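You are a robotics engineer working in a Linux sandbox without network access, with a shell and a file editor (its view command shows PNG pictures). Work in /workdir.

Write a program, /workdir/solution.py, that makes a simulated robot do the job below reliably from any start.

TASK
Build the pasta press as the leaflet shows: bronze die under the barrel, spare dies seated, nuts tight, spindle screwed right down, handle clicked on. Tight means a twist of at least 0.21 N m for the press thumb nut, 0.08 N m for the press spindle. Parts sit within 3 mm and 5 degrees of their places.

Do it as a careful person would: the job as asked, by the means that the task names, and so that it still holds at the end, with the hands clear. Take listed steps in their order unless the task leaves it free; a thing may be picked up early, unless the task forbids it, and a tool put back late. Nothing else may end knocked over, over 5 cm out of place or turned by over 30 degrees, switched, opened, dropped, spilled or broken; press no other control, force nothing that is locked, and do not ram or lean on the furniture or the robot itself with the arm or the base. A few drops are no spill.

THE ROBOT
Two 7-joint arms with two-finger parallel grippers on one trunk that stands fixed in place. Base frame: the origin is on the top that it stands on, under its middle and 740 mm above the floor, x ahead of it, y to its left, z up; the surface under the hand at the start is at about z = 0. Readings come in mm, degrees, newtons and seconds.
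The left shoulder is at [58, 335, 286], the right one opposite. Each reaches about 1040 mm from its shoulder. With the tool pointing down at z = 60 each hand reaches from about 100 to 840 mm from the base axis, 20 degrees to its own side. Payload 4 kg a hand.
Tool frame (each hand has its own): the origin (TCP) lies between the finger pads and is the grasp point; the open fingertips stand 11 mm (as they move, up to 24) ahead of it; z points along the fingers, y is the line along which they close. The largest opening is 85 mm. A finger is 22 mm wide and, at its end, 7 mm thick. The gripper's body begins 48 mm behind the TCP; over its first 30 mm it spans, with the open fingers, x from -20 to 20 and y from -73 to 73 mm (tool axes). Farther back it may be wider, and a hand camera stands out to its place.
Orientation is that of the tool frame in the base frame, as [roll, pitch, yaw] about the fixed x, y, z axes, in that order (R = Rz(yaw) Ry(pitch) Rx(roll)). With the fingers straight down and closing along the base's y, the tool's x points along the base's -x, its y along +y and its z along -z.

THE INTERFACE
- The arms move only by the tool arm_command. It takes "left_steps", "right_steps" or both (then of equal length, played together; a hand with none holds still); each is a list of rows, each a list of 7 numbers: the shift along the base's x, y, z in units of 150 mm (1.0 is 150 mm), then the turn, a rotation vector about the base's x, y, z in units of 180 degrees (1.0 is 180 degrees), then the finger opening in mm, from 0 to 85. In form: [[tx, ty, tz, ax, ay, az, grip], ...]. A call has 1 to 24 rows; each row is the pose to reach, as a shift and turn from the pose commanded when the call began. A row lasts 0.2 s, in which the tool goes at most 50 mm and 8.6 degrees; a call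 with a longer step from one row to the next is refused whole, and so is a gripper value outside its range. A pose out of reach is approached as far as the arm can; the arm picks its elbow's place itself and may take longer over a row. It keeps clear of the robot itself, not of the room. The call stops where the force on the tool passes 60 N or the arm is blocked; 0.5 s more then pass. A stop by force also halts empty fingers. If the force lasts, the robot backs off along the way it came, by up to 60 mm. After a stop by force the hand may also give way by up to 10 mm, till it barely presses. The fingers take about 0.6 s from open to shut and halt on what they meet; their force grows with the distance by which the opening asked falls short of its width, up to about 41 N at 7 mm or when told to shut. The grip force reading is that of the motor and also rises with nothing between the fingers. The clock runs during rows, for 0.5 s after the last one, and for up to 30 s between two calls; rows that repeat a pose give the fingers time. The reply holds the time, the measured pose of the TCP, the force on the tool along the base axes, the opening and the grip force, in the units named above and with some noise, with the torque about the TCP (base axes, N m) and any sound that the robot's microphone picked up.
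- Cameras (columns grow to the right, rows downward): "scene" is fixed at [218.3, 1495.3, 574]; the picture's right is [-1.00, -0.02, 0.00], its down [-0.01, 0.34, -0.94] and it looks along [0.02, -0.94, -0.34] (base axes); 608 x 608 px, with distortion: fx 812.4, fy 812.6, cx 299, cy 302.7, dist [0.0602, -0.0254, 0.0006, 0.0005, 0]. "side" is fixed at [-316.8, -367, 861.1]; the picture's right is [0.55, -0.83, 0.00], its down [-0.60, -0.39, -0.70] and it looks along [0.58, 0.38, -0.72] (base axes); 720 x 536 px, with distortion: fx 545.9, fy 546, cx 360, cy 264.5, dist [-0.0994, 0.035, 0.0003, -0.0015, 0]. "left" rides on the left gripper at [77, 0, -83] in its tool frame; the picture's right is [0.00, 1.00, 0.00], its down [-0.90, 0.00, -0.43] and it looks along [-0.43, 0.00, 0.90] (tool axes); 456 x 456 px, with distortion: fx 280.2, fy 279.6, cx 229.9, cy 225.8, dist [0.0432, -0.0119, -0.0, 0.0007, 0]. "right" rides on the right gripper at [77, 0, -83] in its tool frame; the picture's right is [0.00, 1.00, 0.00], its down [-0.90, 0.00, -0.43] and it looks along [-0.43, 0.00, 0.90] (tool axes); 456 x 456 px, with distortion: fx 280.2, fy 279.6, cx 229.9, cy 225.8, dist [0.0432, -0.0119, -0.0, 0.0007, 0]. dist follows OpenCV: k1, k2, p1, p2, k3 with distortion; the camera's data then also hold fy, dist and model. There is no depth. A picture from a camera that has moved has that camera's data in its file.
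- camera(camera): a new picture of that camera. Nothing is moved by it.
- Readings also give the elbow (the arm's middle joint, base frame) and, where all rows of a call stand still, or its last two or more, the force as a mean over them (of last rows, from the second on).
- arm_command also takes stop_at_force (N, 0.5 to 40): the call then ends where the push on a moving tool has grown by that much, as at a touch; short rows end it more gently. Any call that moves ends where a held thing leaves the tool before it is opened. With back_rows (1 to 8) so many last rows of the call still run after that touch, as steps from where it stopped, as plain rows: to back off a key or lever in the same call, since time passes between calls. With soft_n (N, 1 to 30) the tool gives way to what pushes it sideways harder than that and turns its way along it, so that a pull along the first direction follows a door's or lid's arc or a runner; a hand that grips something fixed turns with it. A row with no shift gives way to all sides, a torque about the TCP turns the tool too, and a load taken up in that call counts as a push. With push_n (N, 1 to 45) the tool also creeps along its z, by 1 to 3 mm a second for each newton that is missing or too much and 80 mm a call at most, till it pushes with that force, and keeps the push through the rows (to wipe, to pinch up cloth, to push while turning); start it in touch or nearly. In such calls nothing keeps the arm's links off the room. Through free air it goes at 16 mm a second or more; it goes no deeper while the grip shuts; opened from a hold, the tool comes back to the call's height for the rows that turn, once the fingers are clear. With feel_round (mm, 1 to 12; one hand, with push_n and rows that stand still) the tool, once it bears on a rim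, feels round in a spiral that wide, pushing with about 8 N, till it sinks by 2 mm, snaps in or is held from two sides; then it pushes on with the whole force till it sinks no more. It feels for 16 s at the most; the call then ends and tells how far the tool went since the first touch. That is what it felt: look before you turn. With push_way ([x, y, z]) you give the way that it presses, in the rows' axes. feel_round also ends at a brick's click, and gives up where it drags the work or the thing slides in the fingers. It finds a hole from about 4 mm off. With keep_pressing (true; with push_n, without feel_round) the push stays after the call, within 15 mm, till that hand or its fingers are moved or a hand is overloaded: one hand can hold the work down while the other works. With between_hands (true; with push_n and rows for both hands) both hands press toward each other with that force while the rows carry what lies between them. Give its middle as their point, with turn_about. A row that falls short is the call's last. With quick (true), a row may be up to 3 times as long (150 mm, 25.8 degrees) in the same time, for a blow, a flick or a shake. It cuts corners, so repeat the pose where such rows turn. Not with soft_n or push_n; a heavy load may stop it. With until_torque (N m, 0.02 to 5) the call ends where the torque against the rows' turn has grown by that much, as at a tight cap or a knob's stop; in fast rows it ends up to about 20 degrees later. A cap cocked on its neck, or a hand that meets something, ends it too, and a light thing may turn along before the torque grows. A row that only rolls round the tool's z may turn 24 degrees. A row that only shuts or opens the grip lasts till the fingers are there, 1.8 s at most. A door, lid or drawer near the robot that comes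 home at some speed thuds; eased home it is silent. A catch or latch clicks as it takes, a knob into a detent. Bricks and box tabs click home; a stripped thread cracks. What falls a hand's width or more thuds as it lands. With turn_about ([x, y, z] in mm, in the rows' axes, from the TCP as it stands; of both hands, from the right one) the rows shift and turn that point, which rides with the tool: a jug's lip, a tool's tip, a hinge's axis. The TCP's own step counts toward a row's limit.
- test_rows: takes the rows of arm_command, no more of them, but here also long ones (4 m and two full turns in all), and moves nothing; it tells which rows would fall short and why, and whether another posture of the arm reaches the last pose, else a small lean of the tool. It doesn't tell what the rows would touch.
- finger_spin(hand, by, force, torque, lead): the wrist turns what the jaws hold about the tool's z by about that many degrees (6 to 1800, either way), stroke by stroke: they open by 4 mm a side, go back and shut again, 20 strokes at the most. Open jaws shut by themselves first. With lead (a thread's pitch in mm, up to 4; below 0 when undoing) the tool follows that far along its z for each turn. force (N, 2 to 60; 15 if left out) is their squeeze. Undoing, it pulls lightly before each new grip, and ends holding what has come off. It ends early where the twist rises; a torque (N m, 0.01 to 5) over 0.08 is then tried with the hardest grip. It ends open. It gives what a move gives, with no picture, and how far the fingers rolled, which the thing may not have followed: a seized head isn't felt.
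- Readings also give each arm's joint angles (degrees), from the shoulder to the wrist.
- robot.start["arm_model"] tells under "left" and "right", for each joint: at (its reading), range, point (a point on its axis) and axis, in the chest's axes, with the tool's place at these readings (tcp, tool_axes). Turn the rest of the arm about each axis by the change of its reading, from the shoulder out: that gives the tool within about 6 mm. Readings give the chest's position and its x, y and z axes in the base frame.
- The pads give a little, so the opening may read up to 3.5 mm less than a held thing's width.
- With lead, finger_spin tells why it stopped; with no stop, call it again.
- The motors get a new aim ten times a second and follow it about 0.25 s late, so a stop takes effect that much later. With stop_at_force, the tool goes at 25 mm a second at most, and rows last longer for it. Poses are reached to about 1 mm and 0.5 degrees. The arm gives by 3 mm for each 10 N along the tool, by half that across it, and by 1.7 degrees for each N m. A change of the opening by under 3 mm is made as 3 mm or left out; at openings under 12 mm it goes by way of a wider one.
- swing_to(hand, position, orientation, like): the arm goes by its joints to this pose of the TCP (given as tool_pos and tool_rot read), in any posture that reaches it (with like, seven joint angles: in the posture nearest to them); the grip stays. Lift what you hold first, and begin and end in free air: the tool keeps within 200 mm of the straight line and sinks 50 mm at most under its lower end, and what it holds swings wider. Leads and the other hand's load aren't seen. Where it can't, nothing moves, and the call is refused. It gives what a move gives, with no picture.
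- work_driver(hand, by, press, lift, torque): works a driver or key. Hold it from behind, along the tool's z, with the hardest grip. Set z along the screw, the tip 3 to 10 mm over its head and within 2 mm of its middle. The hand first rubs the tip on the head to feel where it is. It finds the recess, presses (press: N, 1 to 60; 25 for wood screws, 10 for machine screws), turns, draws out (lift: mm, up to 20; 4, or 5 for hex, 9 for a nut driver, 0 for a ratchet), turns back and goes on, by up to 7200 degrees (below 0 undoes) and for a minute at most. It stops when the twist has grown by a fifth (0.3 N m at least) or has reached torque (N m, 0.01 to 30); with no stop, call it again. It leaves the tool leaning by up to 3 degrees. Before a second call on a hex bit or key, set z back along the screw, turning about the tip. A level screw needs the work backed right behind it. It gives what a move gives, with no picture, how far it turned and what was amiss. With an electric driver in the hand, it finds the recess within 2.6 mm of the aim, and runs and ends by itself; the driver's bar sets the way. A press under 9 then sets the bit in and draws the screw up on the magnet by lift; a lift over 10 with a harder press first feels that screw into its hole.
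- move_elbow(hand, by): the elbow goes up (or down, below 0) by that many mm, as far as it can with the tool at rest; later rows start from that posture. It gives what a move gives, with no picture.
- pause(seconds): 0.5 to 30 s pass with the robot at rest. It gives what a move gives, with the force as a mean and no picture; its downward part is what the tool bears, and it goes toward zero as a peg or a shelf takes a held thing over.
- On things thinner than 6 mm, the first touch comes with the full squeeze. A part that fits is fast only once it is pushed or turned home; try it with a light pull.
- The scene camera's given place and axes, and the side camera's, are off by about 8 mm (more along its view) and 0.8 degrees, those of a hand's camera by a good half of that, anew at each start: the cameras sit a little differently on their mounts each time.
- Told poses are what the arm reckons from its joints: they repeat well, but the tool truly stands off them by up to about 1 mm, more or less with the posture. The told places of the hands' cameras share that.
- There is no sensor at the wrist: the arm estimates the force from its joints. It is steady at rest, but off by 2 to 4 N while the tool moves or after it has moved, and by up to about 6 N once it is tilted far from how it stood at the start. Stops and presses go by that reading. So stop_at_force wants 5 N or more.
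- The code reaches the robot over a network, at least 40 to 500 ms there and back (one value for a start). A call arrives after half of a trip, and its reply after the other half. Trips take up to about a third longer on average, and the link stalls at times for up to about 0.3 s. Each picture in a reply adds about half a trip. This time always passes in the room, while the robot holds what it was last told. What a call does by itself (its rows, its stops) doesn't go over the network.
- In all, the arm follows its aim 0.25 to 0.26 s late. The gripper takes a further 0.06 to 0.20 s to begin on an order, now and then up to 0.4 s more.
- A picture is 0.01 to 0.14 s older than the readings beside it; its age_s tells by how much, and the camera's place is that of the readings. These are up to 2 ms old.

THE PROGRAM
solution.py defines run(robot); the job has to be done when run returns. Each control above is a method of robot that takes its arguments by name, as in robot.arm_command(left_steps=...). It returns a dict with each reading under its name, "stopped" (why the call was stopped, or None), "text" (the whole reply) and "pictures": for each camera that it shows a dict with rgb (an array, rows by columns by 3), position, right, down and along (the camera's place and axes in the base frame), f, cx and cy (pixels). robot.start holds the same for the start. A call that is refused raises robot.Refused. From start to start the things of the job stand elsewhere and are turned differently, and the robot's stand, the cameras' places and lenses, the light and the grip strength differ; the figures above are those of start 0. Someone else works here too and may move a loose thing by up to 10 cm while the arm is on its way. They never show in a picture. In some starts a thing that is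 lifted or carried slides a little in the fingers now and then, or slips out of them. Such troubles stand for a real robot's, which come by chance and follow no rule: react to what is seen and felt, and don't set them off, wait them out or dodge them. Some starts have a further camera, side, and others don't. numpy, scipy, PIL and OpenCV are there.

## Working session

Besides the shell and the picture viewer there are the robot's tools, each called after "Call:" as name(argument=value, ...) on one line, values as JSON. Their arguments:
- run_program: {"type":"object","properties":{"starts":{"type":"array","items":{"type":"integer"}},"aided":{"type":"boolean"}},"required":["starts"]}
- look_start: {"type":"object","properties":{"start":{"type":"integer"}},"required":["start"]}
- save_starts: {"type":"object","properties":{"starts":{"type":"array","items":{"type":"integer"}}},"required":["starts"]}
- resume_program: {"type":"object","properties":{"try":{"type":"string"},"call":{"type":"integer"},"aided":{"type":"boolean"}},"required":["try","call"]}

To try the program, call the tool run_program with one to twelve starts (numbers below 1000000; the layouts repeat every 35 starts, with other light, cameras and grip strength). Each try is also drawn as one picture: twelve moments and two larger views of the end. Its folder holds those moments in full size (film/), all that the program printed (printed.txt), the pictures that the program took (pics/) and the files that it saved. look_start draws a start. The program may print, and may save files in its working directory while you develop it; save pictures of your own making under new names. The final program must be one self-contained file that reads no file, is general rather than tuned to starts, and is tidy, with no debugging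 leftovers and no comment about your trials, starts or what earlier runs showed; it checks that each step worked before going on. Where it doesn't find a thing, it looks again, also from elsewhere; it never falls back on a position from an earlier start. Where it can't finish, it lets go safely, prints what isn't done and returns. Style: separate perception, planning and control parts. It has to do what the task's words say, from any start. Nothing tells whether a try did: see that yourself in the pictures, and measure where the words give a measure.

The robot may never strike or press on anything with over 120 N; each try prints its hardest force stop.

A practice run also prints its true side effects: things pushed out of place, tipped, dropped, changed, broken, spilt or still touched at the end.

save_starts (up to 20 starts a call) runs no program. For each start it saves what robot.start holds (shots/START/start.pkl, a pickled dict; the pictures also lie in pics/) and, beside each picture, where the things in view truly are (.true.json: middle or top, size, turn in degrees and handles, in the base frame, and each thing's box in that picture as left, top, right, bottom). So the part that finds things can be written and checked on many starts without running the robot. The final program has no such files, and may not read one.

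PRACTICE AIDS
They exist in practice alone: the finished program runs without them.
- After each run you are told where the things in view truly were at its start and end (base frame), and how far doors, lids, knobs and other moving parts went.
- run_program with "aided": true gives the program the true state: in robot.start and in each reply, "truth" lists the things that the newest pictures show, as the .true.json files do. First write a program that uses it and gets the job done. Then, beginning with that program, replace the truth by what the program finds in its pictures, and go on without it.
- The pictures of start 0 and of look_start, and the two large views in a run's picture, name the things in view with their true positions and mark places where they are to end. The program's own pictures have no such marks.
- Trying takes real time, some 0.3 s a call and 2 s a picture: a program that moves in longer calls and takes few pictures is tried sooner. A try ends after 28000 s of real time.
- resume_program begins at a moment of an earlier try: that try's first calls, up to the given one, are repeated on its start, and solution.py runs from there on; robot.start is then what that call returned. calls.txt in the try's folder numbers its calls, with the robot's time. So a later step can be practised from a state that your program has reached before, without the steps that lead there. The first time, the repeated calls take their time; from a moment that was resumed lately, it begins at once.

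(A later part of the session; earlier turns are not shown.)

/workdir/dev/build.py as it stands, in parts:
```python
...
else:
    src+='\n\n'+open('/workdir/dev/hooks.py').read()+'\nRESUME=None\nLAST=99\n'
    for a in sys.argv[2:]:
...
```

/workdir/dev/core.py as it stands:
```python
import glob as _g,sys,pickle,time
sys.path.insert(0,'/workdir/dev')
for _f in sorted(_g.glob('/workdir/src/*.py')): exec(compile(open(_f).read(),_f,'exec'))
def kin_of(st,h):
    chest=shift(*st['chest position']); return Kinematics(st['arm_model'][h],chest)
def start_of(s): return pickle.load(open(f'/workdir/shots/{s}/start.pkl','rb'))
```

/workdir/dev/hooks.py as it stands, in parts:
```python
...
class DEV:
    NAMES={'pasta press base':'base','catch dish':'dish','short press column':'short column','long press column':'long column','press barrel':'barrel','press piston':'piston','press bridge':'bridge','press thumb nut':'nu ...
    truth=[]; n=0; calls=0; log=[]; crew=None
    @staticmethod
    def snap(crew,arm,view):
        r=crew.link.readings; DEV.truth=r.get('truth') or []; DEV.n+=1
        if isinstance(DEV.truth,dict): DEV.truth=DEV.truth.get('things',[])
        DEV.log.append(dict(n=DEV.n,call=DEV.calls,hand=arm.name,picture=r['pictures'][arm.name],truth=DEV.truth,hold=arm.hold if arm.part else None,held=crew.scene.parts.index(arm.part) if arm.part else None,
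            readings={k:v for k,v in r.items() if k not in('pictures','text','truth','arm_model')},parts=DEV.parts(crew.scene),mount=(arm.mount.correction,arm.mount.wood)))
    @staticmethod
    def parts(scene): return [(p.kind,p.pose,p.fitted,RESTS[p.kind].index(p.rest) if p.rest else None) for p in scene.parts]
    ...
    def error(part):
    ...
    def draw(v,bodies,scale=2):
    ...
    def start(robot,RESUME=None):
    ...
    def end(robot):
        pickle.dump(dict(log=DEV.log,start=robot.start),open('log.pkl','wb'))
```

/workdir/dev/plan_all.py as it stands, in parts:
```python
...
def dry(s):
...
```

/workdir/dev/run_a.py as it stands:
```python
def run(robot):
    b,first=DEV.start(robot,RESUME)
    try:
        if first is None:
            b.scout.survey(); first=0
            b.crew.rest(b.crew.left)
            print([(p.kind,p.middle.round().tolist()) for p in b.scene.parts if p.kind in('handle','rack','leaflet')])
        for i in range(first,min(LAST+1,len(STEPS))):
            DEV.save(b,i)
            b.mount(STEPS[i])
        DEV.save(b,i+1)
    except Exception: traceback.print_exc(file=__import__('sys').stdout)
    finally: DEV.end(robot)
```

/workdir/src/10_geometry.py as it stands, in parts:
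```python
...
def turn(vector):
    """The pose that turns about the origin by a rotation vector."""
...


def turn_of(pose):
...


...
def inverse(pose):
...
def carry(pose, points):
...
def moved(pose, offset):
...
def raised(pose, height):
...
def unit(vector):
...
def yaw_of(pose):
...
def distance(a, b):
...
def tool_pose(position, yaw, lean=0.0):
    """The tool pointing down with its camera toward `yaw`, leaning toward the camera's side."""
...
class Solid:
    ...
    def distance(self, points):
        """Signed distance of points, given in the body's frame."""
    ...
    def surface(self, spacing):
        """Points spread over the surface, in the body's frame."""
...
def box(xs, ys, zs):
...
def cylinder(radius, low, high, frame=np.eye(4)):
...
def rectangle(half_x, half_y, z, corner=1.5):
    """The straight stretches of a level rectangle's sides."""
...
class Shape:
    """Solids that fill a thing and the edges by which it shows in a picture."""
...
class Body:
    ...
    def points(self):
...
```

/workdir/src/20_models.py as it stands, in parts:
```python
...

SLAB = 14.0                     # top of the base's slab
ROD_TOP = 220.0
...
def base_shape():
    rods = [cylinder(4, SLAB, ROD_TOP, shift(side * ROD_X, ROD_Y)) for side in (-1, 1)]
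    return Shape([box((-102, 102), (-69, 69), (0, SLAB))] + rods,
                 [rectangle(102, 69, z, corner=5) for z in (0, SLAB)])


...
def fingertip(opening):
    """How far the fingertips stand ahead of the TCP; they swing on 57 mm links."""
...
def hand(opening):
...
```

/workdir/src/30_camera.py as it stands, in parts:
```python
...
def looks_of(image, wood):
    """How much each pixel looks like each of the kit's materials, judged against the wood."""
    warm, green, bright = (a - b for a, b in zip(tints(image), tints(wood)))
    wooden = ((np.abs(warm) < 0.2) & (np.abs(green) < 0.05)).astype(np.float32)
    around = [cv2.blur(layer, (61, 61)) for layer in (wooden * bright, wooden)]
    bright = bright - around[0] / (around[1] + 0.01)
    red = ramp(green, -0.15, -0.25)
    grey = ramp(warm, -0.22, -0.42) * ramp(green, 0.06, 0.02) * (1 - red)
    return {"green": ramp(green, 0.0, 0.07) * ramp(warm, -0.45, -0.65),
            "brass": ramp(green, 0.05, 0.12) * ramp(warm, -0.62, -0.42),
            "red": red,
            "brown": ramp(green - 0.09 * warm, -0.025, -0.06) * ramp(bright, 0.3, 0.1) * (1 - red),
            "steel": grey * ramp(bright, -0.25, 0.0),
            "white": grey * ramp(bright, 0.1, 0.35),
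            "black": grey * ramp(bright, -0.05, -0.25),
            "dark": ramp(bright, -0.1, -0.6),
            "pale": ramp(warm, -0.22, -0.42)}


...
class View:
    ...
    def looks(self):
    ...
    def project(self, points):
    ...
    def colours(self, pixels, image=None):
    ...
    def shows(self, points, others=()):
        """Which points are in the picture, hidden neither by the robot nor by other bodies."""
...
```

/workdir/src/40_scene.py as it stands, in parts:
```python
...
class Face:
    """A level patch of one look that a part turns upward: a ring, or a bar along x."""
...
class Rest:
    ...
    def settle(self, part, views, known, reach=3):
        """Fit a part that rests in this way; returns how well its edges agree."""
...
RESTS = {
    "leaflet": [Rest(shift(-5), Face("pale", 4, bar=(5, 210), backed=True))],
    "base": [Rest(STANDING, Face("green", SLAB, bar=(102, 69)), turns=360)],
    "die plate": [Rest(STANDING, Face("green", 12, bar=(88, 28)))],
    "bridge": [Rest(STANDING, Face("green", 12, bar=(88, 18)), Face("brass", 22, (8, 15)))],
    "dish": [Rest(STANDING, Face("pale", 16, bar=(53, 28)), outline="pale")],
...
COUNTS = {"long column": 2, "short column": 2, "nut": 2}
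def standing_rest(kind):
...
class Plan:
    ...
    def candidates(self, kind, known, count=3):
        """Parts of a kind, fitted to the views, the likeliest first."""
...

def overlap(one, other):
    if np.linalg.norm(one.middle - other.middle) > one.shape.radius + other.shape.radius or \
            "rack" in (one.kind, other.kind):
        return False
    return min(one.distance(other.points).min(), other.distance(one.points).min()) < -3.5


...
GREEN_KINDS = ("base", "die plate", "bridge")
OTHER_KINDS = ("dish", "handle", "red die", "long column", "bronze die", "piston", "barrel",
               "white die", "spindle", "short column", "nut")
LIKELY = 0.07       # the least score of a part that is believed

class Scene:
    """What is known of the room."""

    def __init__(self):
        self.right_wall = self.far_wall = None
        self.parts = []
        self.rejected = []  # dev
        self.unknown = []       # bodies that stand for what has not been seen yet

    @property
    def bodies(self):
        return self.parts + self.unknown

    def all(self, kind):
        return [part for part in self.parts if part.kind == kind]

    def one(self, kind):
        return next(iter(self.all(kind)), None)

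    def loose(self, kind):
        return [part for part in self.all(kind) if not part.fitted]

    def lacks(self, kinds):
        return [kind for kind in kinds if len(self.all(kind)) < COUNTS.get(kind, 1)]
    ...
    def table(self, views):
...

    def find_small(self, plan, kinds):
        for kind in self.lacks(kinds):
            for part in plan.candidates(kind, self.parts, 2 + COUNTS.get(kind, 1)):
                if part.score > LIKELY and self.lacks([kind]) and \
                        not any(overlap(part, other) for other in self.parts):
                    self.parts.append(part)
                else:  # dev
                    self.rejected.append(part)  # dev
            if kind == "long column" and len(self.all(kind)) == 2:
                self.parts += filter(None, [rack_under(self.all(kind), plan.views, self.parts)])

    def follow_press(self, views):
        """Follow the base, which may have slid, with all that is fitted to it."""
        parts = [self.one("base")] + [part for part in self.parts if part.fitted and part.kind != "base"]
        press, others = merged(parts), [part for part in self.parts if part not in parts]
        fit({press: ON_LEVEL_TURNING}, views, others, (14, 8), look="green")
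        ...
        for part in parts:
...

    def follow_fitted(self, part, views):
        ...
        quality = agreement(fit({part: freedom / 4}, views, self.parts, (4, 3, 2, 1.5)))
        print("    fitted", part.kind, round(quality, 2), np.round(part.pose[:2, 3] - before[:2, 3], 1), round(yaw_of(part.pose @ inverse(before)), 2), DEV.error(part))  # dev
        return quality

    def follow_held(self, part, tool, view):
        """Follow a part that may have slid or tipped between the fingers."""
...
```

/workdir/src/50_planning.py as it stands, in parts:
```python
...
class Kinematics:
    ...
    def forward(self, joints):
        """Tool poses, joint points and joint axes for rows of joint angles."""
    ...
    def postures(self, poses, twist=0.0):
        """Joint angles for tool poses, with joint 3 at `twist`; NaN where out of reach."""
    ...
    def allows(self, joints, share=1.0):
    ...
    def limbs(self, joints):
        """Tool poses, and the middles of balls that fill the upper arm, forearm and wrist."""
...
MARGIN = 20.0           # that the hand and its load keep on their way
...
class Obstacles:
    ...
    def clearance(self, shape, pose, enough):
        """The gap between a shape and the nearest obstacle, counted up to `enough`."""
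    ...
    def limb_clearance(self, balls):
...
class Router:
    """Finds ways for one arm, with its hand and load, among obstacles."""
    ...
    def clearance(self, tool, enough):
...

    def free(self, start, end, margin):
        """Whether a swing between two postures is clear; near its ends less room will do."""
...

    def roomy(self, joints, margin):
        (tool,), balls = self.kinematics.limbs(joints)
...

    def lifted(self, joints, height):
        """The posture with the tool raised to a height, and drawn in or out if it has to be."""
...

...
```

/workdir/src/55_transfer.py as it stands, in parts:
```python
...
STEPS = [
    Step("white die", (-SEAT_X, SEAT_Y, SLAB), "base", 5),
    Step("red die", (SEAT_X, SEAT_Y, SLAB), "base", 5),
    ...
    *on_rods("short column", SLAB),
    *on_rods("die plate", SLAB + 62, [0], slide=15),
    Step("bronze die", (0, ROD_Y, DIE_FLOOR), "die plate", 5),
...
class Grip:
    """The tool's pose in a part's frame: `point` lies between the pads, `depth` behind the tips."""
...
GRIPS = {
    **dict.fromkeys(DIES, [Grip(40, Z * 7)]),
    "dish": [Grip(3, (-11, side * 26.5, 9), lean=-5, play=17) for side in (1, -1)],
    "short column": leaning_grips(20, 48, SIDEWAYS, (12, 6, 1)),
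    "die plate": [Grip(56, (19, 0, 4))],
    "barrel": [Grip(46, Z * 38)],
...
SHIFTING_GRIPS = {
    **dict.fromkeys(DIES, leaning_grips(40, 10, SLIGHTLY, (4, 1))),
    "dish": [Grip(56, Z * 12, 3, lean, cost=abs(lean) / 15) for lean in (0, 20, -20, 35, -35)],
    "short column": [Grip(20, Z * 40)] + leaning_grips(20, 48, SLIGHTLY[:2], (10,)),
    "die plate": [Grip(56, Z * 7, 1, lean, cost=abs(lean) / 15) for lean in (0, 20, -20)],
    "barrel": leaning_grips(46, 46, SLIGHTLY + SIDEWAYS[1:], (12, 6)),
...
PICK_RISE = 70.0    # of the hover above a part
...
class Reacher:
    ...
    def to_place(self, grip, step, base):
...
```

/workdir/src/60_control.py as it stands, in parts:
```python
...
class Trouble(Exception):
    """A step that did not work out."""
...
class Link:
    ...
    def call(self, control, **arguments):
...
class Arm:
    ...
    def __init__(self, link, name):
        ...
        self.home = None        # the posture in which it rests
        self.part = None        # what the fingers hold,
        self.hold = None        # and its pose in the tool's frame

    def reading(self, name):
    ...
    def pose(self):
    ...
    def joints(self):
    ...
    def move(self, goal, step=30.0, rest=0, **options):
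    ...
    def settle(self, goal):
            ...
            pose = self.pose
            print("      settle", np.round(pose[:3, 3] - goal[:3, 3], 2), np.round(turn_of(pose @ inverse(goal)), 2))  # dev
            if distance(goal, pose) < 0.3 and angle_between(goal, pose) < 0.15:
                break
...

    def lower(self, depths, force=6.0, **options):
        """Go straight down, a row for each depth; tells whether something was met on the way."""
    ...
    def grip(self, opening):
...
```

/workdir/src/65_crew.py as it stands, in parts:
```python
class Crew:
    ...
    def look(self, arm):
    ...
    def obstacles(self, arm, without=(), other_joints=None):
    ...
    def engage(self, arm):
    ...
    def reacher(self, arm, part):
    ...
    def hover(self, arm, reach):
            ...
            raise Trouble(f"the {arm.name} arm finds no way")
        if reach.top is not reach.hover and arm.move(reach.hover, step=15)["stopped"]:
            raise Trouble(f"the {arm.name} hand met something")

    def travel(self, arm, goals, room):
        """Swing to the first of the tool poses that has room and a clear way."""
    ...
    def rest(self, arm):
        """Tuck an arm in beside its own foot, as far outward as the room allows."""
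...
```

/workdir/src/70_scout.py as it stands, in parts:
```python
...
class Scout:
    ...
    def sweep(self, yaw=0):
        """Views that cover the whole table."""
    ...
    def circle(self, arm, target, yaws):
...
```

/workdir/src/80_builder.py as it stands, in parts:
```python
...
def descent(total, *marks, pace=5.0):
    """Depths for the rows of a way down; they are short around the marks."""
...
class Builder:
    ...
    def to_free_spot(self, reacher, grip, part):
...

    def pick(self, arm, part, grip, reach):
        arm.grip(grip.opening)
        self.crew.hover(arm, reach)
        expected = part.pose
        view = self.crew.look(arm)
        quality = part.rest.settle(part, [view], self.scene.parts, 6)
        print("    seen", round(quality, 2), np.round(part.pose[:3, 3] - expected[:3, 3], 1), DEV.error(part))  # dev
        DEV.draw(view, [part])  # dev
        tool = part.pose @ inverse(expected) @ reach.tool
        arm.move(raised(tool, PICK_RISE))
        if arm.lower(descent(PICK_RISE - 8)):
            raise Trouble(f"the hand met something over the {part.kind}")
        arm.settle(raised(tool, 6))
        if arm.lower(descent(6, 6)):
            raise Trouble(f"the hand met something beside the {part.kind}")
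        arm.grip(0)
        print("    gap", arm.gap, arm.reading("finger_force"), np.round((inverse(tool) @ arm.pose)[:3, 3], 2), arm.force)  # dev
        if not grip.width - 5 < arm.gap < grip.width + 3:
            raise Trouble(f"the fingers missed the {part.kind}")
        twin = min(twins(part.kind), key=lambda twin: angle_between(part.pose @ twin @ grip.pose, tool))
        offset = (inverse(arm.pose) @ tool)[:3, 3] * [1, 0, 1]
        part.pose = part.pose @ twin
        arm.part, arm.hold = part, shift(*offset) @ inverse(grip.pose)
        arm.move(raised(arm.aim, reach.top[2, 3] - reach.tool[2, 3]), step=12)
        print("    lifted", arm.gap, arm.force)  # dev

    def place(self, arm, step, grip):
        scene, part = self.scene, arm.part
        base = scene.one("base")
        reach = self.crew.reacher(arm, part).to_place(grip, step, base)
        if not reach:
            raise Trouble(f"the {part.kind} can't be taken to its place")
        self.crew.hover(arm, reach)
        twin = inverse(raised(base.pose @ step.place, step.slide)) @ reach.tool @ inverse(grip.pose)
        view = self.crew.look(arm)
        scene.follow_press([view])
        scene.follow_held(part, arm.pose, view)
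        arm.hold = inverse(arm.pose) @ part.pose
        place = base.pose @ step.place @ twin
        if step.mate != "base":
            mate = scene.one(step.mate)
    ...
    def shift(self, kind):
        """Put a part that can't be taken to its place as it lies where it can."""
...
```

```bash
cd /workdir && cat > dev/t13.py <<'E'
exec(open('/workdir/dev/core.py').read())
rods=np.concatenate([cylinder(4,SLAB,ROD_TOP,shift(s*72,0)).surface(1.5) for s in(-1,1)])
def gap(T,op): return min(hand(op).upper.distance(carry(inverse(raised(T,h)),rods)).min() for h in range(0,140,6))
for lean in(-6,-4,-2,0,2):
  for sl in(12,15,18,22):
    print('plate',lean,sl,[round(float(gap(shift(z=76+sl)@Grip(56,(sx,0,4+11*abs(np.sin(np.radians(lean)))),0,lean).pose,70)),1) for sx in(12,15,18,20,22,24,26,28,30)])
E
python3 dev/t13.py; ls runs/005_start0/pics | head -40
```

```text
plate -6 12 [-9.8, -7.5, -5.2, -3.7, -1.9, -0.5, 1.4, 3.3, 4.6]
plate -6 15 [-9.1, -7.5, -5.2, -3.7, -1.9, -0.5, 1.4, 3.3, 5.3]
plate -6 18 [-6.3, -5.3, -4.3, -3.7, -1.9, -0.5, 1.4, 3.3, 5.3]
plate -6 22 [-2.5, -1.5, -0.5, 0.1, 0.8, 1.4, 2.2, 3.7, 5.5]
plate -4 12 [-6.4, -4.2, -2.0, -0.2, 1.3, 2.1, 2.8, 3.5, 4.2]
plate -4 15 [-6.4, -4.2, -2.0, -0.2, 1.3, 3.3, 5.3, 6.3, 7.0]
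plate -4 18 [-6.4, -4.2, -2.0, -0.2, 1.3, 3.3, 5.3, 7.3, 7.5]
plate -4 22 [-3.6, -2.5, -1.4, -0.5, 1.4, 3.4, 5.4, 7.3, 9.0]
plate -2 12 [-3.3, -1.8, -0.7, 0.1, 0.9, 1.7, 2.5, 3.3, 3.2]
plate -2 15 [-3.3, -1.2, 1.5, 2.9, 3.7, 4.5, 5.3, 5.2, 3.2]
plate -2 18 [-3.3, -1.2, 1.5, 3.4, 5.4, 7.2, 7.2, 5.2, 3.2]
plate -2 22 [-3.1, -1.0, 1.4, 3.4, 5.4, 7.4, 8.0, 6.3, 4.7]
plate 0 12 [-3.6, -2.3, -1.0, -0.2, 0.7, 1.5, 2.4, 1.0, -1.0]
plate 0 15 [-0.9, 0.4, 1.7, 2.6, 3.4, 4.3, 3.0, 1.0, -1.0]
plate 0 18 [-0.4, 2.4, 4.4, 5.3, 6.1, 5.0, 3.0, 1.0, -1.0]
plate 0 22 [-0.2, 2.4, 5.4, 7.4, 7.2, 5.3, 3.5, 2.1, 1.8]
plate 2 12 [-3.3, -1.9, -0.5, 0.4, 1.3, 0.5, -1.5, -3.5, -5.5]
plate 2 15 [-0.6, 0.8, 2.2, 3.1, 2.6, 0.6, -1.4, -3.4, -5.4]
plate 2 18 [2.1, 3.4, 4.8, 4.7, 2.7, 0.7, -1.3, -3.1, -3.1]
plate 2 22 [3.2, 6.2, 6.9, 4.9, 2.9, 1.1, 0.8, 0.7, 0.8]
000_left.json
000_left.png
000_right.json
000_right.png
000_scene.json
000_scene.png
000_side.json
000_side.png
006_left.json
006_left.png
009_left.json
009_left.png
011_left.json
011_left.png
014_left.json
014_left.png
016_left.json
016_left.png
021_left.json
021_left.png
026_right.json
026_right.png
033_right.json
033_right.png
037_right.json
037_right.png
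040_left.json
040_left.png
041_right.json
041_right.png
044_left.json
044_left.png
046_left.json
046_left.png
058_right.json
058_right.png
062_right.json
062_right.png
066_left.json
066_left.png
```

```bash
cd /workdir && sed -i 's/"die plate": \[Grip(56, (19, 0, 4))\]/"die plate": [Grip(56, (24, 0, 4.5), lean=-2)]/; s/\[0\], slide=15)/[0], slide=16)/' src/55_transfer.py && cat > dev/t14.py <<'E'
exec(open('/workdir/dev/plan_all.py').read().split("if __name__")[0])
old=Router.route
def route(self,start,goal,margin=MARGIN):
    r=old(self,start,goal,margin)
    if r is None:
        print('NOWAY',np.round(start),np.round(goal))
        for j in(start,goal):
            T,b=self.kinematics.limbs(j); print('  ',T[0,:3,3].round(),T[0,:3,2].round(2),'clear',round(self.clearance(T[0],40),1),'limb',round(self.obstacles.limb_clearance(b)),[None if (l:=self.lifted(j,h)) is None else (self.roomy(l,20),self.free(j,l,20)) for h in(200,290,370,450)])
    return r
Router.route=route
for s in sys.argv[1:]: dry(int(s))
E
OMP_NUM_THREADS=1 python3 dev/t14.py 4 7 10 24
```

```text
NOWAY [  78.   55.   -0.   56.    0.   68. -138.] [ 64.  15.   0. 106.   0.  59. 132.]
   [ 187. -295.   99.] [ 0. -0. -1.] clear 14.9 limb 17 [(np.False_, False), (np.False_, False), (True, False), None]
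   [224. -12. 222.] [ 0. -0. -1.] clear 29.0 limb 222 [(True, True), (True, True), (True, True), (True, True)]
NOWAY [  64.   16.   -0.  108.    0.   56. -138.] [  77.   64.    0.   32.   -7.   70. -150.]
   [224. -12. 203.] [-0.  0. -1.] clear 27.3 limb 203 [(True, True), (True, True), (True, True), (True, True)]
   [ 194. -421.  132.] [-0.07 -0.25 -0.97] clear 27.9 limb 45 [(np.False_, False), (np.False_, False), (True, False), None]
4 17s 64 whi:l18/18 red:l17/18c1>>l16/16 dis:r18/11 sho:r17/17c3 sho:r17/17c3 die:r18/11 **bronze die: the left arm finds no way place** bar:l18/18 **piston: the left arm finds no way pick** lon:r17/15 lon:r17/15 bri:l18/18 nut:l18/17 nut:l18/17 spi:l13/17c8 han:l18/18
NOWAY [ 72.  48.  -0.  81. -34.  58. -67.] [  66.   67.    0.   37.  -14.   50. -149.]
   [  96. -238.   96.] [-0.45 -0.12 -0.88] clear 13.6 limb 79 [(np.False_, True), (np.False_, False), (np.False_, False), (np.False_, False)]
   [ 340. -448.   96.] [-0.   -0.47 -0.88] clear 40 limb 113 [(True, True), (True, True), (True, True), None]
7 13s 71 whi:l18/18 red:l18/16 dis:l18/9 sho:l18/17c3 sho:l17/17c3 die:r18/11 **bronze die: the left arm finds no way place** bar:r18/17 pis:l15/17 lon:r18/14 lon:r18/15 bri:r18/18 nut:l18/17 nut:l18/17 spi:l18/15c5 han:l18/18
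10 12s 70 whi:l18/18 red:r13/18 dis:r18/11 sho:r18/17c3 sho:r17/17c3 die:r14/11 bro:l18/16 bar:l16/18c2>>l15/18 pis:l18/17 lon:r18/15 lon:r18/15 bri:r18/18 nut:l18/17 nut:l18/17 spi:l14/17c8 han:l18/18
NOWAY [ 50.   8.  -0. 132.   0.  40. 141.] [ 75.  59.   0.  50. -11.  82. -43.]
   [226. 130. 153.] [ 0. -0. -1.] clear 24.3 limb 156 [(True, True), (True, True), (True, True), (True, True)]
   [ 155. -269.   98.] [-0.22  0.13 -0.97] clear 12.3 limb 23 [(np.False_, False), (np.False_, False), (True, False), None]
24 17s 65 whi:l18/12 **red die: the left arm finds no way pick** dis:l18/11 sho:l16/17c3 sho:l16/17c3 die:l10/11 bro:l18/15 bar:l15/18 pis:l18/17 lon:l18/14 lon:l18/15 bri:r15/18 nut:l18/17 nut:l18/17 spi:r9/14c6 han:l18/18
```

```bash
cd /workdir && python3 - <<'E'
f='src/50_planning.py'
s=open(f).read()
i=s.index('    def route(self')
s=s[:i]+'''    def exits(self, joints):
        """Roomy postures to which the arm can swing from a tight spot, the tool kept as it points."""
        tool = self.kinematics.forward(joints)[0][0]
        poses = [moved(tool, carry(turn(Z * angle), (out, 0, up)))
                 for out, up in ((110, 60), (70, 15), (160, 120), (170, 30)) for angle in range(0, 360, 30)]
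        options = [option for option in self.kinematics.postures(poses, joints[2])
                   if np.abs(option - joints).max() < 70 and self.roomy(option)]
        options.sort(key=lambda option: -self.clearance(self.kinematics.forward(option)[0][0], 70))
        return list(itertools.islice((option for option in options if self.free(joints, option)), 2))

    def ways(self, start, goal):
        """Ways to try between two postures, the simplest first."""
        yield [start, goal]
        for height in (200, 290, 370, 450):
            a, b, c = (self.lifted(posture, height) for posture in (start, goal, (start + goal) / 2))
            for way in ([a], [b], [c], [a, b], [a, c, b]):
                if all(posture is not None for posture in way):
                    yield [start] + way + [goal]

    def detours(self, start, goal):
        ends = list(itertools.product([start] + self.exits(start), [goal] + self.exits(goal)))
        for a, b in ends[1:]:
            for way in self.ways(a, b):
                yield [start] + way + [goal]
        random = np.random.default_rng(0)
        for a, b in itertools.islice(itertools.cycle(ends), 90):
            c, d = (self.lifted(end, random.uniform(150, 450)) for end in (a, b))
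            middle = (a + b) / 2 + random.normal(0, [20, 15, 0, 20, 25, 20, 50])
            if c is not None and d is not None and self.kinematics.allows(middle):
                yield [start, a, c, middle, d, b, goal]

    def route(self, start, goal):
        """Postures to swing through from start to goal, or None."""
        known = {}

        def clear(a, b):
            key = a.tobytes() + b.tobytes()
            if key not in known:
                known[key] = a is b or ((b is goal or self.roomy(b)) and self.free(a, b))
            return known[key]

        for way in itertools.chain(self.ways(start, goal), self.detours(start, goal)):
            if all(clear(a, b) for a, b in zip(way, way[1:])):
                return [b for a, b in zip(way, way[1:]) if a is not b]
        return None
'''
s=s.replace('def free(self, start, end, margin):','def free(self, start, end):').replace('def roomy(self, joints, margin):','def roomy(self, joints):')
i=s.index('    def free(self'); j=s.index('    def lifted(self')
s=s[:i]+s[i:j].replace('margin','MARGIN')+s[j:]
open(f,'w').write(s)
E
sed -i 's/def route(self,start,goal,margin=MARGIN)/def route(self,start,goal)/; s/old(self,start,goal,margin)/old(self,start,goal)/; s/self.roomy(l,20),self.free(j,l,20)/self.roomy(l),self.free(j,l)/' dev/t14.py; OMP_NUM_THREADS=1 python3 dev/t14.py 4 7 24; python3 dev/build.py dev/run_a.py LAST=5
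```

```text
4 15s 71 whi:l18/18 red:l17/18c1>>l16/16 dis:r18/11 sho:r17/17c3 sho:r17/17c3 die:r18/11 bro:l18/16 bar:l18/18 pis:l16/18c1>>l18/17 lon:r17/15 lon:r17/15 bri:l18/18 nut:l18/17 nut:l18/17 spi:l13/17c8 han:l18/18
7 14s 78 whi:l18/18 red:l18/16 dis:l18/9 sho:l18/17c3 sho:l17/17c3 die:r18/11 bro:l16/16c2>>r14/15 bar:r18/17 pis:l15/17 lon:r18/14 lon:r18/15 bri:r18/18 nut:l18/17 nut:l18/17 spi:l18/15c5 han:l18/18
24 15s 70 whi:l18/12 red:l17/18c1>>l18/16 dis:l18/11 sho:l16/17c3 sho:l16/17c3 die:l10/11 bro:l18/15 bar:l15/18 pis:l18/17 lon:l18/14 lon:l18/15 bri:r15/18 nut:l18/17 nut:l18/17 spi:r9/14c6 han:l18/18
```

Call:
run_program(starts=[0], aided=true)

```text
start 0: the program ran to its end; ended at 172 s after 68 calls; force stops 0; side effects: none; picture: runs/011_start0/film.png
truly, at the start (base frame, mm): pasta press base middle [279.0, 235.0, 110.0], turned 12.0 degrees; catch dish middle [452.0, 554.0, 12.0], turned -158.0 degrees; white die middle [172.0, 53.0, 8.0], turned 157.0 degrees; red die middle [276.0, -182.0, 8.0], turned 151.0 degrees; short press column middle [357.0, -165.0, 31.0], turned -69.0 degrees; long press column middle [435.0, -132.0, 60.0], turned -90.0 degrees; short press column middle [501.0, -102.0, 31.0], turned 87.0 degrees; long press column middle [435.0, -187.0, 60.0], turned -90.0 degrees; die plate middle [336.0, 416.0, 6.0], turned -145.0 degrees; bronze die middle [86.0, -101.0, 8.0], turned -117.0 degrees; press barrel middle [158.0, 520.0, 32.0], turned 127.0 degrees; press piston middle [630.0, -215.0, 38.0], turned 50.0 degrees; press bridge middle [510.0, 393.0, 11.0], turned -83.0 degrees; press thumb nut middle [254.0, -12.0, 8.0], turned -3.0 degrees; press thumb nut middle [342.0, -101.0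, 8.0], turned -179.0 degrees; press spindle middle [435.0, -244.0, 52.0], turned -90.0 degrees
truly, at the end (base frame, mm): pasta press base middle [279.0, 235.0, 110.0], turned 12.0 degrees; catch dish middle [452.0, 554.0, 12.0], turned -158.0 degrees; white die middle [179.0, 99.0, 8.0], turned 173.0 degrees; red die middle [276.0, -182.0, 8.0], turned 151.0 degrees; short press column middle [357.0, -165.0, 31.0], turned -69.0 degrees; long press column middle [435.0, -132.0, 60.0], turned -90.0 degrees; short press column middle [501.0, -102.0, 31.0], turned 87.0 degrees; long press column middle [435.0, -187.0, 60.0], turned -90.0 degrees; die plate middle [336.0, 416.0, 6.0], turned -145.0 degrees; bronze die middle [86.0, -101.0, 8.0], turned -117.0 degrees; press barrel middle [158.0, 520.0, 32.0], turned 127.0 degrees; press piston middle [630.0, -215.0, 38.0], turned 50.0 degrees; press bridge middle [510.0, 393.0, 11.0], turned -83.0 degrees; press thumb nut middle [254.0, -12.0, 8.0], turned -3.0 degrees; press thumb nut middle [342.0, -101.0, 8.0], turned -179.0 degrees; press spindle middle [435.0, -244.0, 52.0], turned -90.0 degrees
survey 0.62 []
[('leaflet', [684.0, 141.0, 124.0]), ('handle', [473.0, 111.0, 15.0]), ('rack', [434.0, -133.0, 20.0])]
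STEP white die 148.6
  plan right 35.7 cost 0.0 [ 74.  29.   0. 113.  -0.  39. -44.]
    seen 0.75 [0.9 0.1 0. ] err[-0.4  0.9 -0.5]
      settle [-0.01 -0.13  0.04] [ 0.14 -0.04 -0.2 ]
      settle [ 0.09 -0.03  0.04] [ 0.14 -0.04  0.3 ]
      settle [-0.01  0.07  0.04] [-0.4  -0.11 -0.2 ]
    gap 39.3 40.9 [-0.05 -0.12 -0.34] [ 0.1 -0.3  1.9]
    lifted 39.3 [ 0.7  0.4 -1.1]
    STOP 68 swing_to stopped (right hand): the held thing left the tool; the commanded pose is now the measured one
Traceback (most recent call last):
  File "solution.py", line 1892, in run
    b.mount(STEPS[i])
    ~~~~~~~^^^^^^^^^^
  File "solution.py", line 1814, in mount
    self.place(arm, step, grip)
    ~~~~~~~~~~^^^^^^^^^^^^^^^^^
  File "solution.py", line 1746, in place
    self.crew.hover(arm, reach)
    ~~~~~~~~~~~~~~~^^^^^^^^^^^^
  File "solution.py", line 1598, in hover
    if not self.swing(arm, self.router(arm), reach.posture, reach.top):
           ~~~~~~~~~~^^^^^^^^^^^^^^^^^^^^^^^^^^^^^^^^^^^^^^^^^^^^^^^^^
  File "solution.py", line 1591, in swing
    return bool(way) and all(arm.swing(joints) for joints in way[:-1]) and arm.swing(posture, goal)
                                                                           ~~~~~~~~~^^^^^^^^^^^^^^^
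  File "solution.py", line 1549, in swing
    raise Trouble(f"the {self.name} arm was stopped on its way: {reply['stopped']}")
<run_path>.Trouble: the right arm was stopped on its way: stopped (right hand): the held thing left the tool; the commanded pose is now the measured one
```

```bash
cd /workdir && ls runs/011_start0 runs/011_start0/film; tail -12 runs/011_start0/calls.txt; wc -l src/*
```

```text
runs/011_start0:
calls.txt
film
film.png
log.pkl
ov017.jpg
pics
printed.txt
solution.py
state00.pkl

runs/011_start0/film:
00_0s.png
01_15s.png
02_25s.png
03_38s.png
04_48s.png
05_65s.png
06_78s.png
07_91s.png
08_110s.png
09_124s.png
10_157s.png
11_172s.png
57 156.7 s pause
58 156.9 s camera
59 157.9 s arm_command
60 161.1 s arm_command
61 162.0 s arm_command
62 162.8 s arm_command
63 163.7 s arm_command
64 164.6 s arm_command
65 166.5 s arm_command
66 168.2 s arm_command
67 170.1 s arm_command
68 171.8 s swing_to
  253 src/10_geometry.py
  170 src/20_models.py
  257 src/30_camera.py
  279 src/40_scene.py
  275 src/50_planning.py
  189 src/55_transfer.py
  127 src/60_control.py
   68 src/65_crew.py
   52 src/70_scout.py
  144 src/80_builder.py
 1814 total
```

View /workdir/runs/011_start0/ov017.jpg

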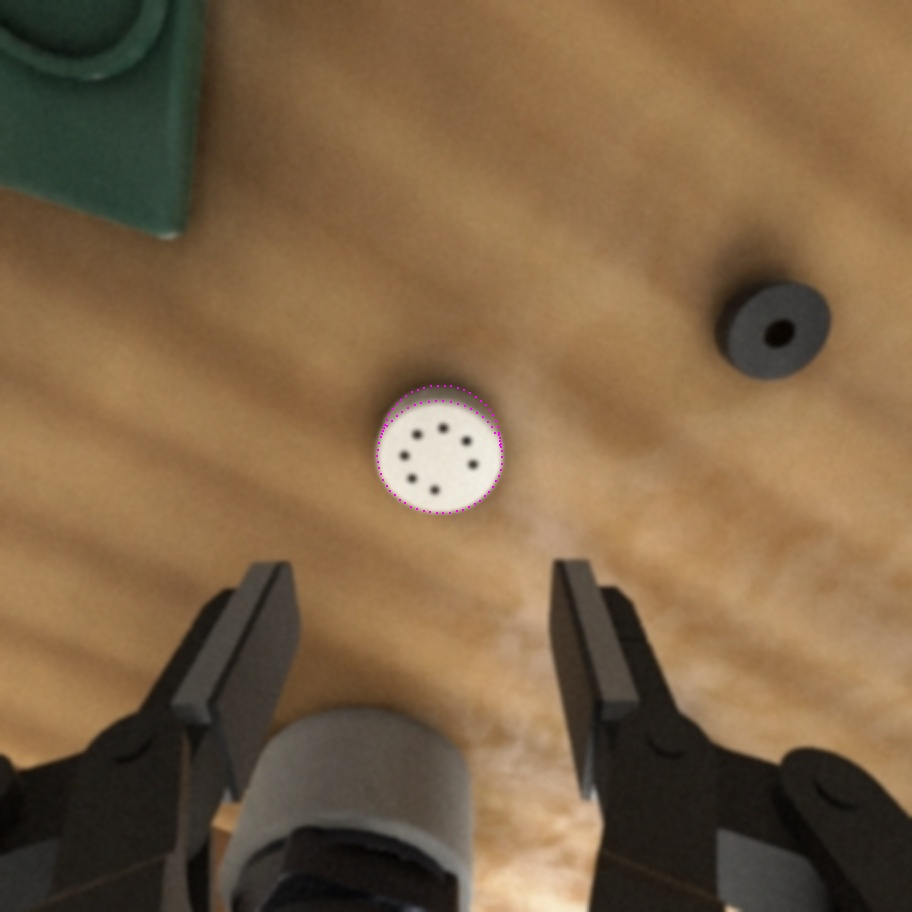

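```bash
cd /workdir && cat > dev/run_touch.py <<'E'
def run(robot):
    b,first=DEV.start(robot,RESUME)
    try:
        arm=b.crew.left; base=b.scene.one('base'); plate=b.scene.one('die plate'); b.crew.engage(arm)
        def touch(name,xy,z,opening,yaw,first=False):
            arm.grip(opening); T=tool_pose((*xy,z+fingertip(opening)+9),yaw)
            if first: b.crew.travel(arm,[raised(T,60)],5)
            else: arm.move(raised(arm.aim,20)); arm.move(raised(T,20))
            arm.move(T)
            met=arm.lower(np.arange(1,37)*0.5,5)
            r=b.crew.link.call('pause',seconds=0.5)
            print(name,met,'gap',arm.gap,'tcp z',arm.pose[2,3],'tip z',round(arm.pose[2,3]-fingertip(arm.gap),2),arm.force)
            arm.move(raised(arm.aim,20))
        y=yaw_of(base.pose)-90
        touch('table0',(400,110),0,0,0,True)
        touch('table40',(400,110),0,40,0)
        touch('table60',(400,110),0,60,0)
        arm.move(raised(arm.aim,50))
        P=lambda x,y:carry(base.pose,(x,y,0))[:2]
        touch('slab',P(0,-45),14,0,y,True)
        touch('ring',P(27,-42),19,0,y)
        touch('rib',P(0,-6),19,0,y)
        arm.move(raised(arm.aim,200))
        P=lambda x,y:carry(plate.pose,(x,y,0))[:2]
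        touch('plate',P(45,0),12,0,yaw_of(plate.pose),True)
        b.crew.look(arm)
    except Exception: traceback.print_exc(file=__import__('sys').stdout)
    finally: DEV.end(robot)
E
python3 dev/build.py dev/run_touch.py runs/011_start0/state00.pkl
```

```text
resume at call 53 step 0
```

Call:
resume_program(try="011_start0", call=53, aided=true)

```text
start 0: the program ran to its end; ended at 242 s after 51 calls; force stops 0; side effects: none; picture: runs/012_start0/film.png
truly, at the start (base frame, mm): pasta press base middle [279.0, 235.0, 110.0], turned 12.0 degrees; catch dish middle [452.0, 554.0, 12.0], turned -158.0 degrees; white die middle [172.0, 53.0, 8.0], turned 157.0 degrees; red die middle [276.0, -182.0, 8.0], turned 151.0 degrees; short press column middle [357.0, -165.0, 31.0], turned -69.0 degrees; long press column middle [435.0, -132.0, 60.0], turned -90.0 degrees; short press column middle [501.0, -102.0, 31.0], turned 87.0 degrees; long press column middle [435.0, -187.0, 60.0], turned -90.0 degrees; die plate middle [336.0, 416.0, 6.0], turned -145.0 degrees; bronze die middle [86.0, -101.0, 8.0], turned -117.0 degrees; press barrel middle [158.0, 520.0, 32.0], turned 127.0 degrees; press piston middle [630.0, -215.0, 38.0], turned 50.0 degrees; press bridge middle [510.0, 393.0, 11.0], turned -83.0 degrees; press thumb nut middle [254.0, -12.0, 8.0], turned -3.0 degrees; press thumb nut middle [342.0, -101.0, 8.0], turned -179.0 degrees; press spindle middle [435.0, -244.0, 52.0], turned -90.0 degrees
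truly, at the end (base frame, mm): pasta press base middle [279.0, 235.0, 110.0], turned 12.0 degrees; catch dish middle [452.0, 554.0, 12.0], turned -158.0 degrees; white die middle [172.0, 53.0, 8.0], turned 157.0 degrees; red die middle [276.0, -182.0, 8.0], turned 151.0 degrees; short press column middle [357.0, -165.0, 31.0], turned -69.0 degrees; long press column middle [435.0, -132.0, 60.0], turned -90.0 degrees; short press column middle [501.0, -102.0, 31.0], turned 87.0 degrees; long press column middle [435.0, -187.0, 60.0], turned -90.0 degrees; die plate middle [336.0, 416.0, 6.0], turned -145.0 degrees; bronze die middle [86.0, -101.0, 8.0], turned -117.0 degrees; press barrel middle [158.0, 520.0, 32.0], turned 127.0 degrees; press piston middle [630.0, -215.0, 38.0], turned 50.0 degrees; press bridge middle [510.0, 393.0, 11.0], turned -83.0 degrees; press thumb nut middle [254.0, -12.0, 8.0], turned -3.0 degrees; press thumb nut middle [342.0, -101.0, 8.0], turned -179.0 degrees; press spindle middle [435.0, -244.0, 52.0], turned -90.0 degrees
table0 True gap 0.0 tcp z 23.6 tip z -0.28 [-0.1 -0.3  3.3]
table40 True gap 39.9 tcp z 22.5 tip z 0.03 [0.3 0.1 2.1]
table60 True gap 60.1 tcp z 18.8 tip z -0.09 [0.7 1.2 0.8]
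slab True gap 0.0 tcp z 40.0 tip z 16.12 [ 0.5 -0.1  2.5]
ring True gap 0.0 tcp z 43.9 tip z 20.02 [ 1.6 -0.3  1. ]
rib True gap 0.0 tcp z 43.8 tip z 19.92 [0.9 0.  0.5]
plate True gap 0.0 tcp z 35.8 tip z 11.92 [ 0.7 -0.4  2.9]
```

```bash
cd /workdir && python3 - <<'E'
def sub(f,a,b,n=1):
    s=open(f).read(); assert a in s,(f,a); open(f,'w').write(s.replace(a,b,n))
f='src/20_models.py'
sub(f,'SLAB = 14.0                     # top','SLAB = 16.0                     # top')
sub(f,'''    return Shape([box((-102, 102), (-69, 69), (0, SLAB))] + rods,
                 [rectangle(102, 69, z, corner=5) for z in (0, SLAB)])''','''    slab = [box((-102, 102), (-69, 69), (0, SLAB - 2)), box((-100, 100), (-67, 67), (0, SLAB))]
    return Shape(slab + rods, [rectangle(102, 69, z, corner=5) for z in (0, SLAB - 2)])''')
sub('src/30_camera.py','''            "steel": grey''','''            "grey": grey,
            "steel": grey''')
f='src/55_transfer.py'
sub(f,'SLAB), "base", 5)','SLAB), "base", 4)',3)
sub(f,'[Grip(40, Z * 7)]','[Grip(40, Z * 6)]')
f='src/40_scene.py'
sub(f,'Face("green", SLAB, bar','Face("green", SLAB - 2, bar')
sub(f,'''def overlap(one, other):''','''def presence(part, views, others):
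    """How much of a part's surface has its colour in the views; None if little of it is in view."""
    look = RESTS[part.kind][0].faces[0].look
    look = "grey" if look in ("white", "steel", "black", "pale") else look
    points, others = part.points, [other for other in others if other is not part]
    points = points + 1.5 * unit(part.middle - points)
    shares = [view.colours(view.project(shown), view.looks[look]) for view in views
              for shown in [points[view.shows(points, others)]] if len(shown) > 0.4 * len(points)]
    return float(np.concatenate(shares).mean()) if shares else None


def overlap(one, other):''')
sub(f,'''    def find_small(self, plan, kinds):
        for kind in self.lacks(kinds):
            for part in plan.candidates(kind, self.parts, 2 + COUNTS.get(kind, 1)):
                if part.score > LIKELY and''','''    def find_small(self, plan, kinds, least=LIKELY):
        for kind in self.lacks(kinds):
            for part in plan.candidates(kind, self.parts, 2 + COUNTS.get(kind, 1)):
                if part.score > least and''')
sub(f,'''            if kind == "long column" and len(self.all(kind)) == 2:''','''            if kind == "long column" and len(self.all(kind)) == 2 and not self.one("rack"):''')
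sub(f,'''    def follow_press(self''','''    def confirm(self, part, views):
        """Follow a loose part; whether it is still there, or None if the views don't show it."""
        if presence(part, views, self.parts) is None:
            return None
        before = part.pose
        quality = part.rest.settle(part, views, self.parts, 5)
        share = presence(part, views, self.parts) or 0.0
        print("    confirm", part.kind, round(quality, 2), round(share, 2), np.round(part.pose[:3, 3] - before[:3, 3], 1), DEV.error(part))  # dev
        return quality > 0.25 and share > 0.25

    def update(self, views, least):
        """Forget the loose parts that are no longer where they were, and find those that lack."""
        for kind in LOOSE_KINDS:
            for part in self.loose(kind):
                if self.confirm(part, views) is False:
                    self.parts.remove(part)
        before = list(self.parts)  # dev
        self.find_small(self.table(views), LOOSE_KINDS, least)
        print("    found", [(p.kind, p.middle.round(), round(p.score, 2), DEV.error(p)) for p in self.parts if p not in before], "lacks", self.lacks(LOOSE_KINDS))  # dev

    def follow_press(self''')
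sub(f,'LIKELY = 0.07','LOOSE_KINDS = GREEN_KINDS[1:] + OTHER_KINDS\nLIKELY = 0.07')
sub(f,'''round(yaw_of(part.pose @ inverse(before)), 2), DEV.error(part))  # dev''','''round(yaw_of(part.pose @ inverse(before)), 2), DEV.error(part), presence(part, views, self.parts))  # dev''')
open('src/70_scout.py','a').write('''
    def look_again(self, arm, spot):
        """Look round a spot where something has changed, and over the whole table if need be."""
        scene = self.scene
        scene.update(self.circle(arm, spot, (-70, 0, 70)), 2 * LIKELY)
        if scene.lacks(LOOSE_KINDS):
            scene.update(self.sweep(), LIKELY)
''')
f='src/60_control.py'
sub(f,'''        self.part = None        # what the fingers hold,
        self.hold = None        # and its pose in the tool's frame
''','''        self.reach = None       # the way straight down that the hand is on
        self.grasp = None       # the grip that the fingers are set for,
        self.part = None        # what they hold,
        self.hold = None        # and its pose in the tool's frame
''')
sub(f,'''    @property
    def force(self):''','''    @property
    def holding(self):
        """Whether the fingers are shut on something as wide as their grip."""
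        return self.opening == 0 and max(0.8, self.grasp.width - 5) < self.gap < self.grasp.width + 4

    @property
    def force(self):''')
f='src/65_crew.py'
sub(f,'''        if reach.top is not reach.hover and arm.move(reach.hover, step=15)["stopped"]:
            raise Trouble(f"the {arm.name} hand met something")
''','''        arm.reach = reach
        if reach.top is not reach.hover and arm.move(reach.hover, step=15)["stopped"]:
            raise Trouble(f"the {arm.name} hand was stopped")

    def withdraw(self, arm):
        """Go back straight up to where the hand's reach began."""
        if arm.reach:
            stopped = arm.move(raised(arm.aim, arm.reach.top[2, 3] - arm.aim[2, 3]), step=12)["stopped"]
            if stopped:
                raise Trouble(f"the {arm.name} hand was stopped on its way up: {stopped}")
            arm.reach = None
''')
f='src/80_builder.py'
s=open(f).read()
i=s.index('    def pick(self')
s=s[:i]+'''    def pick(self, arm, part, grip, reach):
        arm.grasp = grip
        arm.grip(grip.opening)
        self.crew.hover(arm, reach)
        expected = part.pose
        view = self.crew.look(arm)
        if not self.scene.confirm(part, [view]):
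            self.scene.parts.remove(part)
            raise Trouble(f"the {part.kind} is not where it was")
        DEV.draw(view, [part])  # dev
        tool = part.pose @ inverse(expected) @ reach.tool
        arm.move(raised(tool, PICK_RISE))
        if arm.lower(descent(PICK_RISE - 8)):
            raise Trouble(f"the hand met something over the {part.kind}")
        arm.settle(raised(tool, 6))
        if arm.lower(descent(6, 6)):
            raise Trouble(f"the hand met something beside the {part.kind}")
        arm.grip(0)
        print("    gap", arm.gap, np.round((inverse(tool) @ arm.pose)[:3, 3], 2), arm.force, "t", self.crew.link.readings["time_s"], end=" ")  # dev
        if not arm.holding:
            raise Trouble(f"the fingers missed the {part.kind}")
        offset = (inverse(arm.pose) @ tool)[:3, 3] * [1, 0, 1]
        arm.part, arm.hold = part, shift(*offset) @ inverse(grip.pose)
        self.crew.withdraw(arm)
        print("lifted", arm.gap, arm.force)  # dev

    def release(self, arm):
        arm.grip(arm.grasp.opening)
        arm.part = None

    def place(self, arm, step):
        scene, part, grip = self.scene, arm.part, arm.grasp
        base = scene.one("base")
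        reach = self.crew.reacher(arm, part).to_place(grip, step, base)
        if not reach:
            raise Trouble(f"the {part.kind} can't be taken to its place")
        self.crew.hover(arm, reach)
        twin = inverse(raised(base.pose @ step.place, step.slide)) @ reach.tool @ inverse(grip.pose)
        view = self.crew.look(arm)
        scene.follow_press([view])
        scene.follow_held(part, arm.pose, view)
        arm.hold = inverse(arm.pose) @ part.pose
        place = base.pose @ step.place @ twin
        if step.mate != "base":
            mate = scene.one(step.mate)
            scene.follow_fitted(mate, [view])
            place[:2, 3] = mate.pose[:2, 3]
        DEV.draw(view, [p for p in scene.parts if p.fitted] + [part])  # dev
        tool = place @ inverse(arm.hold)
        arm.settle(raised(tool, step.entry + 4))
        self.crew.look(arm)  # dev
        self.insert(arm, step, tool)
        self.release(arm)
        part.pose, part.fitted = place, True
        arm.move(reach.hover, step=15)
        view = self.crew.look(arm)
        scene.follow_press([view])
        scene.follow_fitted(part, [view])
        DEV.draw(view, [p for p in scene.parts if p.fitted])  # dev
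        self.crew.withdraw(arm)

    def insert(self, arm, step, tool):
        for attempt in range(3):
            above = arm.pose[2, 3] - tool[2, 3]
            total = above - step.slide + 5 * (step.slide == 0)
            met = arm.lower(descent(total, above - step.entry, above))
            above = arm.pose[2, 3] - tool[2, 3]
            print("    insert", met, "above", round(above, 1), np.round(arm.pose[:2, 3] - tool[:2, 3], 1), arm.force, arm.reading("wrist_torque"))  # dev
            if not arm.holding:
                raise Trouble(f"the {step.kind} has slipped out of the fingers")
            if above < step.slide + 2.2:
                return
            reply = arm.run([arm.aim] * 2, push_n=10, feel_round=4, push_way=[0, 0, -1])
            print("    feel", reply["text"].split("\\n")[0][:400], round(arm.pose[2, 3] - tool[2, 3], 1), np.round(arm.pose[:2, 3] - tool[:2, 3], 1))  # dev
        raise Trouble(f"the {step.kind} doesn't go in")

    def put_down(self, arm):
        """Stand the held part on a free spot of the table."""
        part, grip = arm.part, arm.grasp
        reach = self.to_free_spot(self.crew.reacher(arm, part), grip, part)
        if not reach:
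            raise Trouble(f"there is no free spot for the {part.kind}")
        self.crew.hover(arm, reach)
        arm.lower(descent(PICK_RISE + 4, PICK_RISE))
        part.pose, part.rest = reach.tool @ inverse(grip.pose), standing_rest(part.kind)
        self.release(arm)
        self.crew.withdraw(arm)

    def shift(self, kind):
        """Put a part that can't be taken to its place as it lies where it can."""
        plan = self.plan(kind, GRIPS[kind] + SHIFTING_GRIPS[kind], self.to_free_spot)
        if not plan:
            raise Trouble(f"no hand can take the {kind}")
        self.pick(*plan)
        self.put_down(plan[0])

    def mount(self, step):
        print("STEP", step.kind, self.crew.link.readings["time_s"], "call", DEV.calls)  # dev
        for _ in range(3):
            plan = self.plan(step.kind, GRIPS[step.kind], self.to_place(step))
            if plan:
                self.pick(*plan)
                return self.place(plan[0], step)
            self.shift(step.kind)
        raise Trouble(f"no hand can take the {step.kind} to its place")

    def recover(self):
        """Free the hand after a trouble and look at what has become of the things round it."""
        for arm in list(self.crew.working):
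            spot = arm.pose[:3, 3]
            print("   recover", arm.name, spot, arm.gap, "t", self.crew.link.readings["time_s"])  # dev
            if arm.part and arm.holding:
                self.crew.withdraw(arm)
                self.put_down(arm)
            elif arm.grasp:
                if arm.part:
                    self.scene.parts.remove(arm.part)
                self.release(arm)
                self.crew.withdraw(arm)
            self.scout.look_again(arm, spot)

    def persist(self, step):
        for _ in range(4):
            try:
                return self.mount(step)
            except Trouble as trouble:
                print(f"{step.kind}: {trouble}")
                self.recover()
        raise Trouble(f"the {step.kind} could not be fitted")
'''
open(f,'w').write(s)
sub('dev/run_a.py','b.mount(','b.persist(')
sub('src/60_control.py','''            print("      settle", np.round(pose[:3, 3] - goal[:3, 3], 2), np.round(turn_of(pose @ inverse(goal)), 2))  # dev
''','''            DEV.settles.append((self.name, _, pose[:3, 3] - goal[:3, 3], turn_of(pose @ inverse(goal))))  # dev
''')
sub('dev/hooks.py','log=[]; crew','log=[]; settles=[]; crew')
sub('dev/hooks.py','dict(log=DEV.log,','dict(log=DEV.log,settles=DEV.settles,')
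E
python3 dev/build.py dev/run_a.py LAST=11
```

```text
(no output)
```

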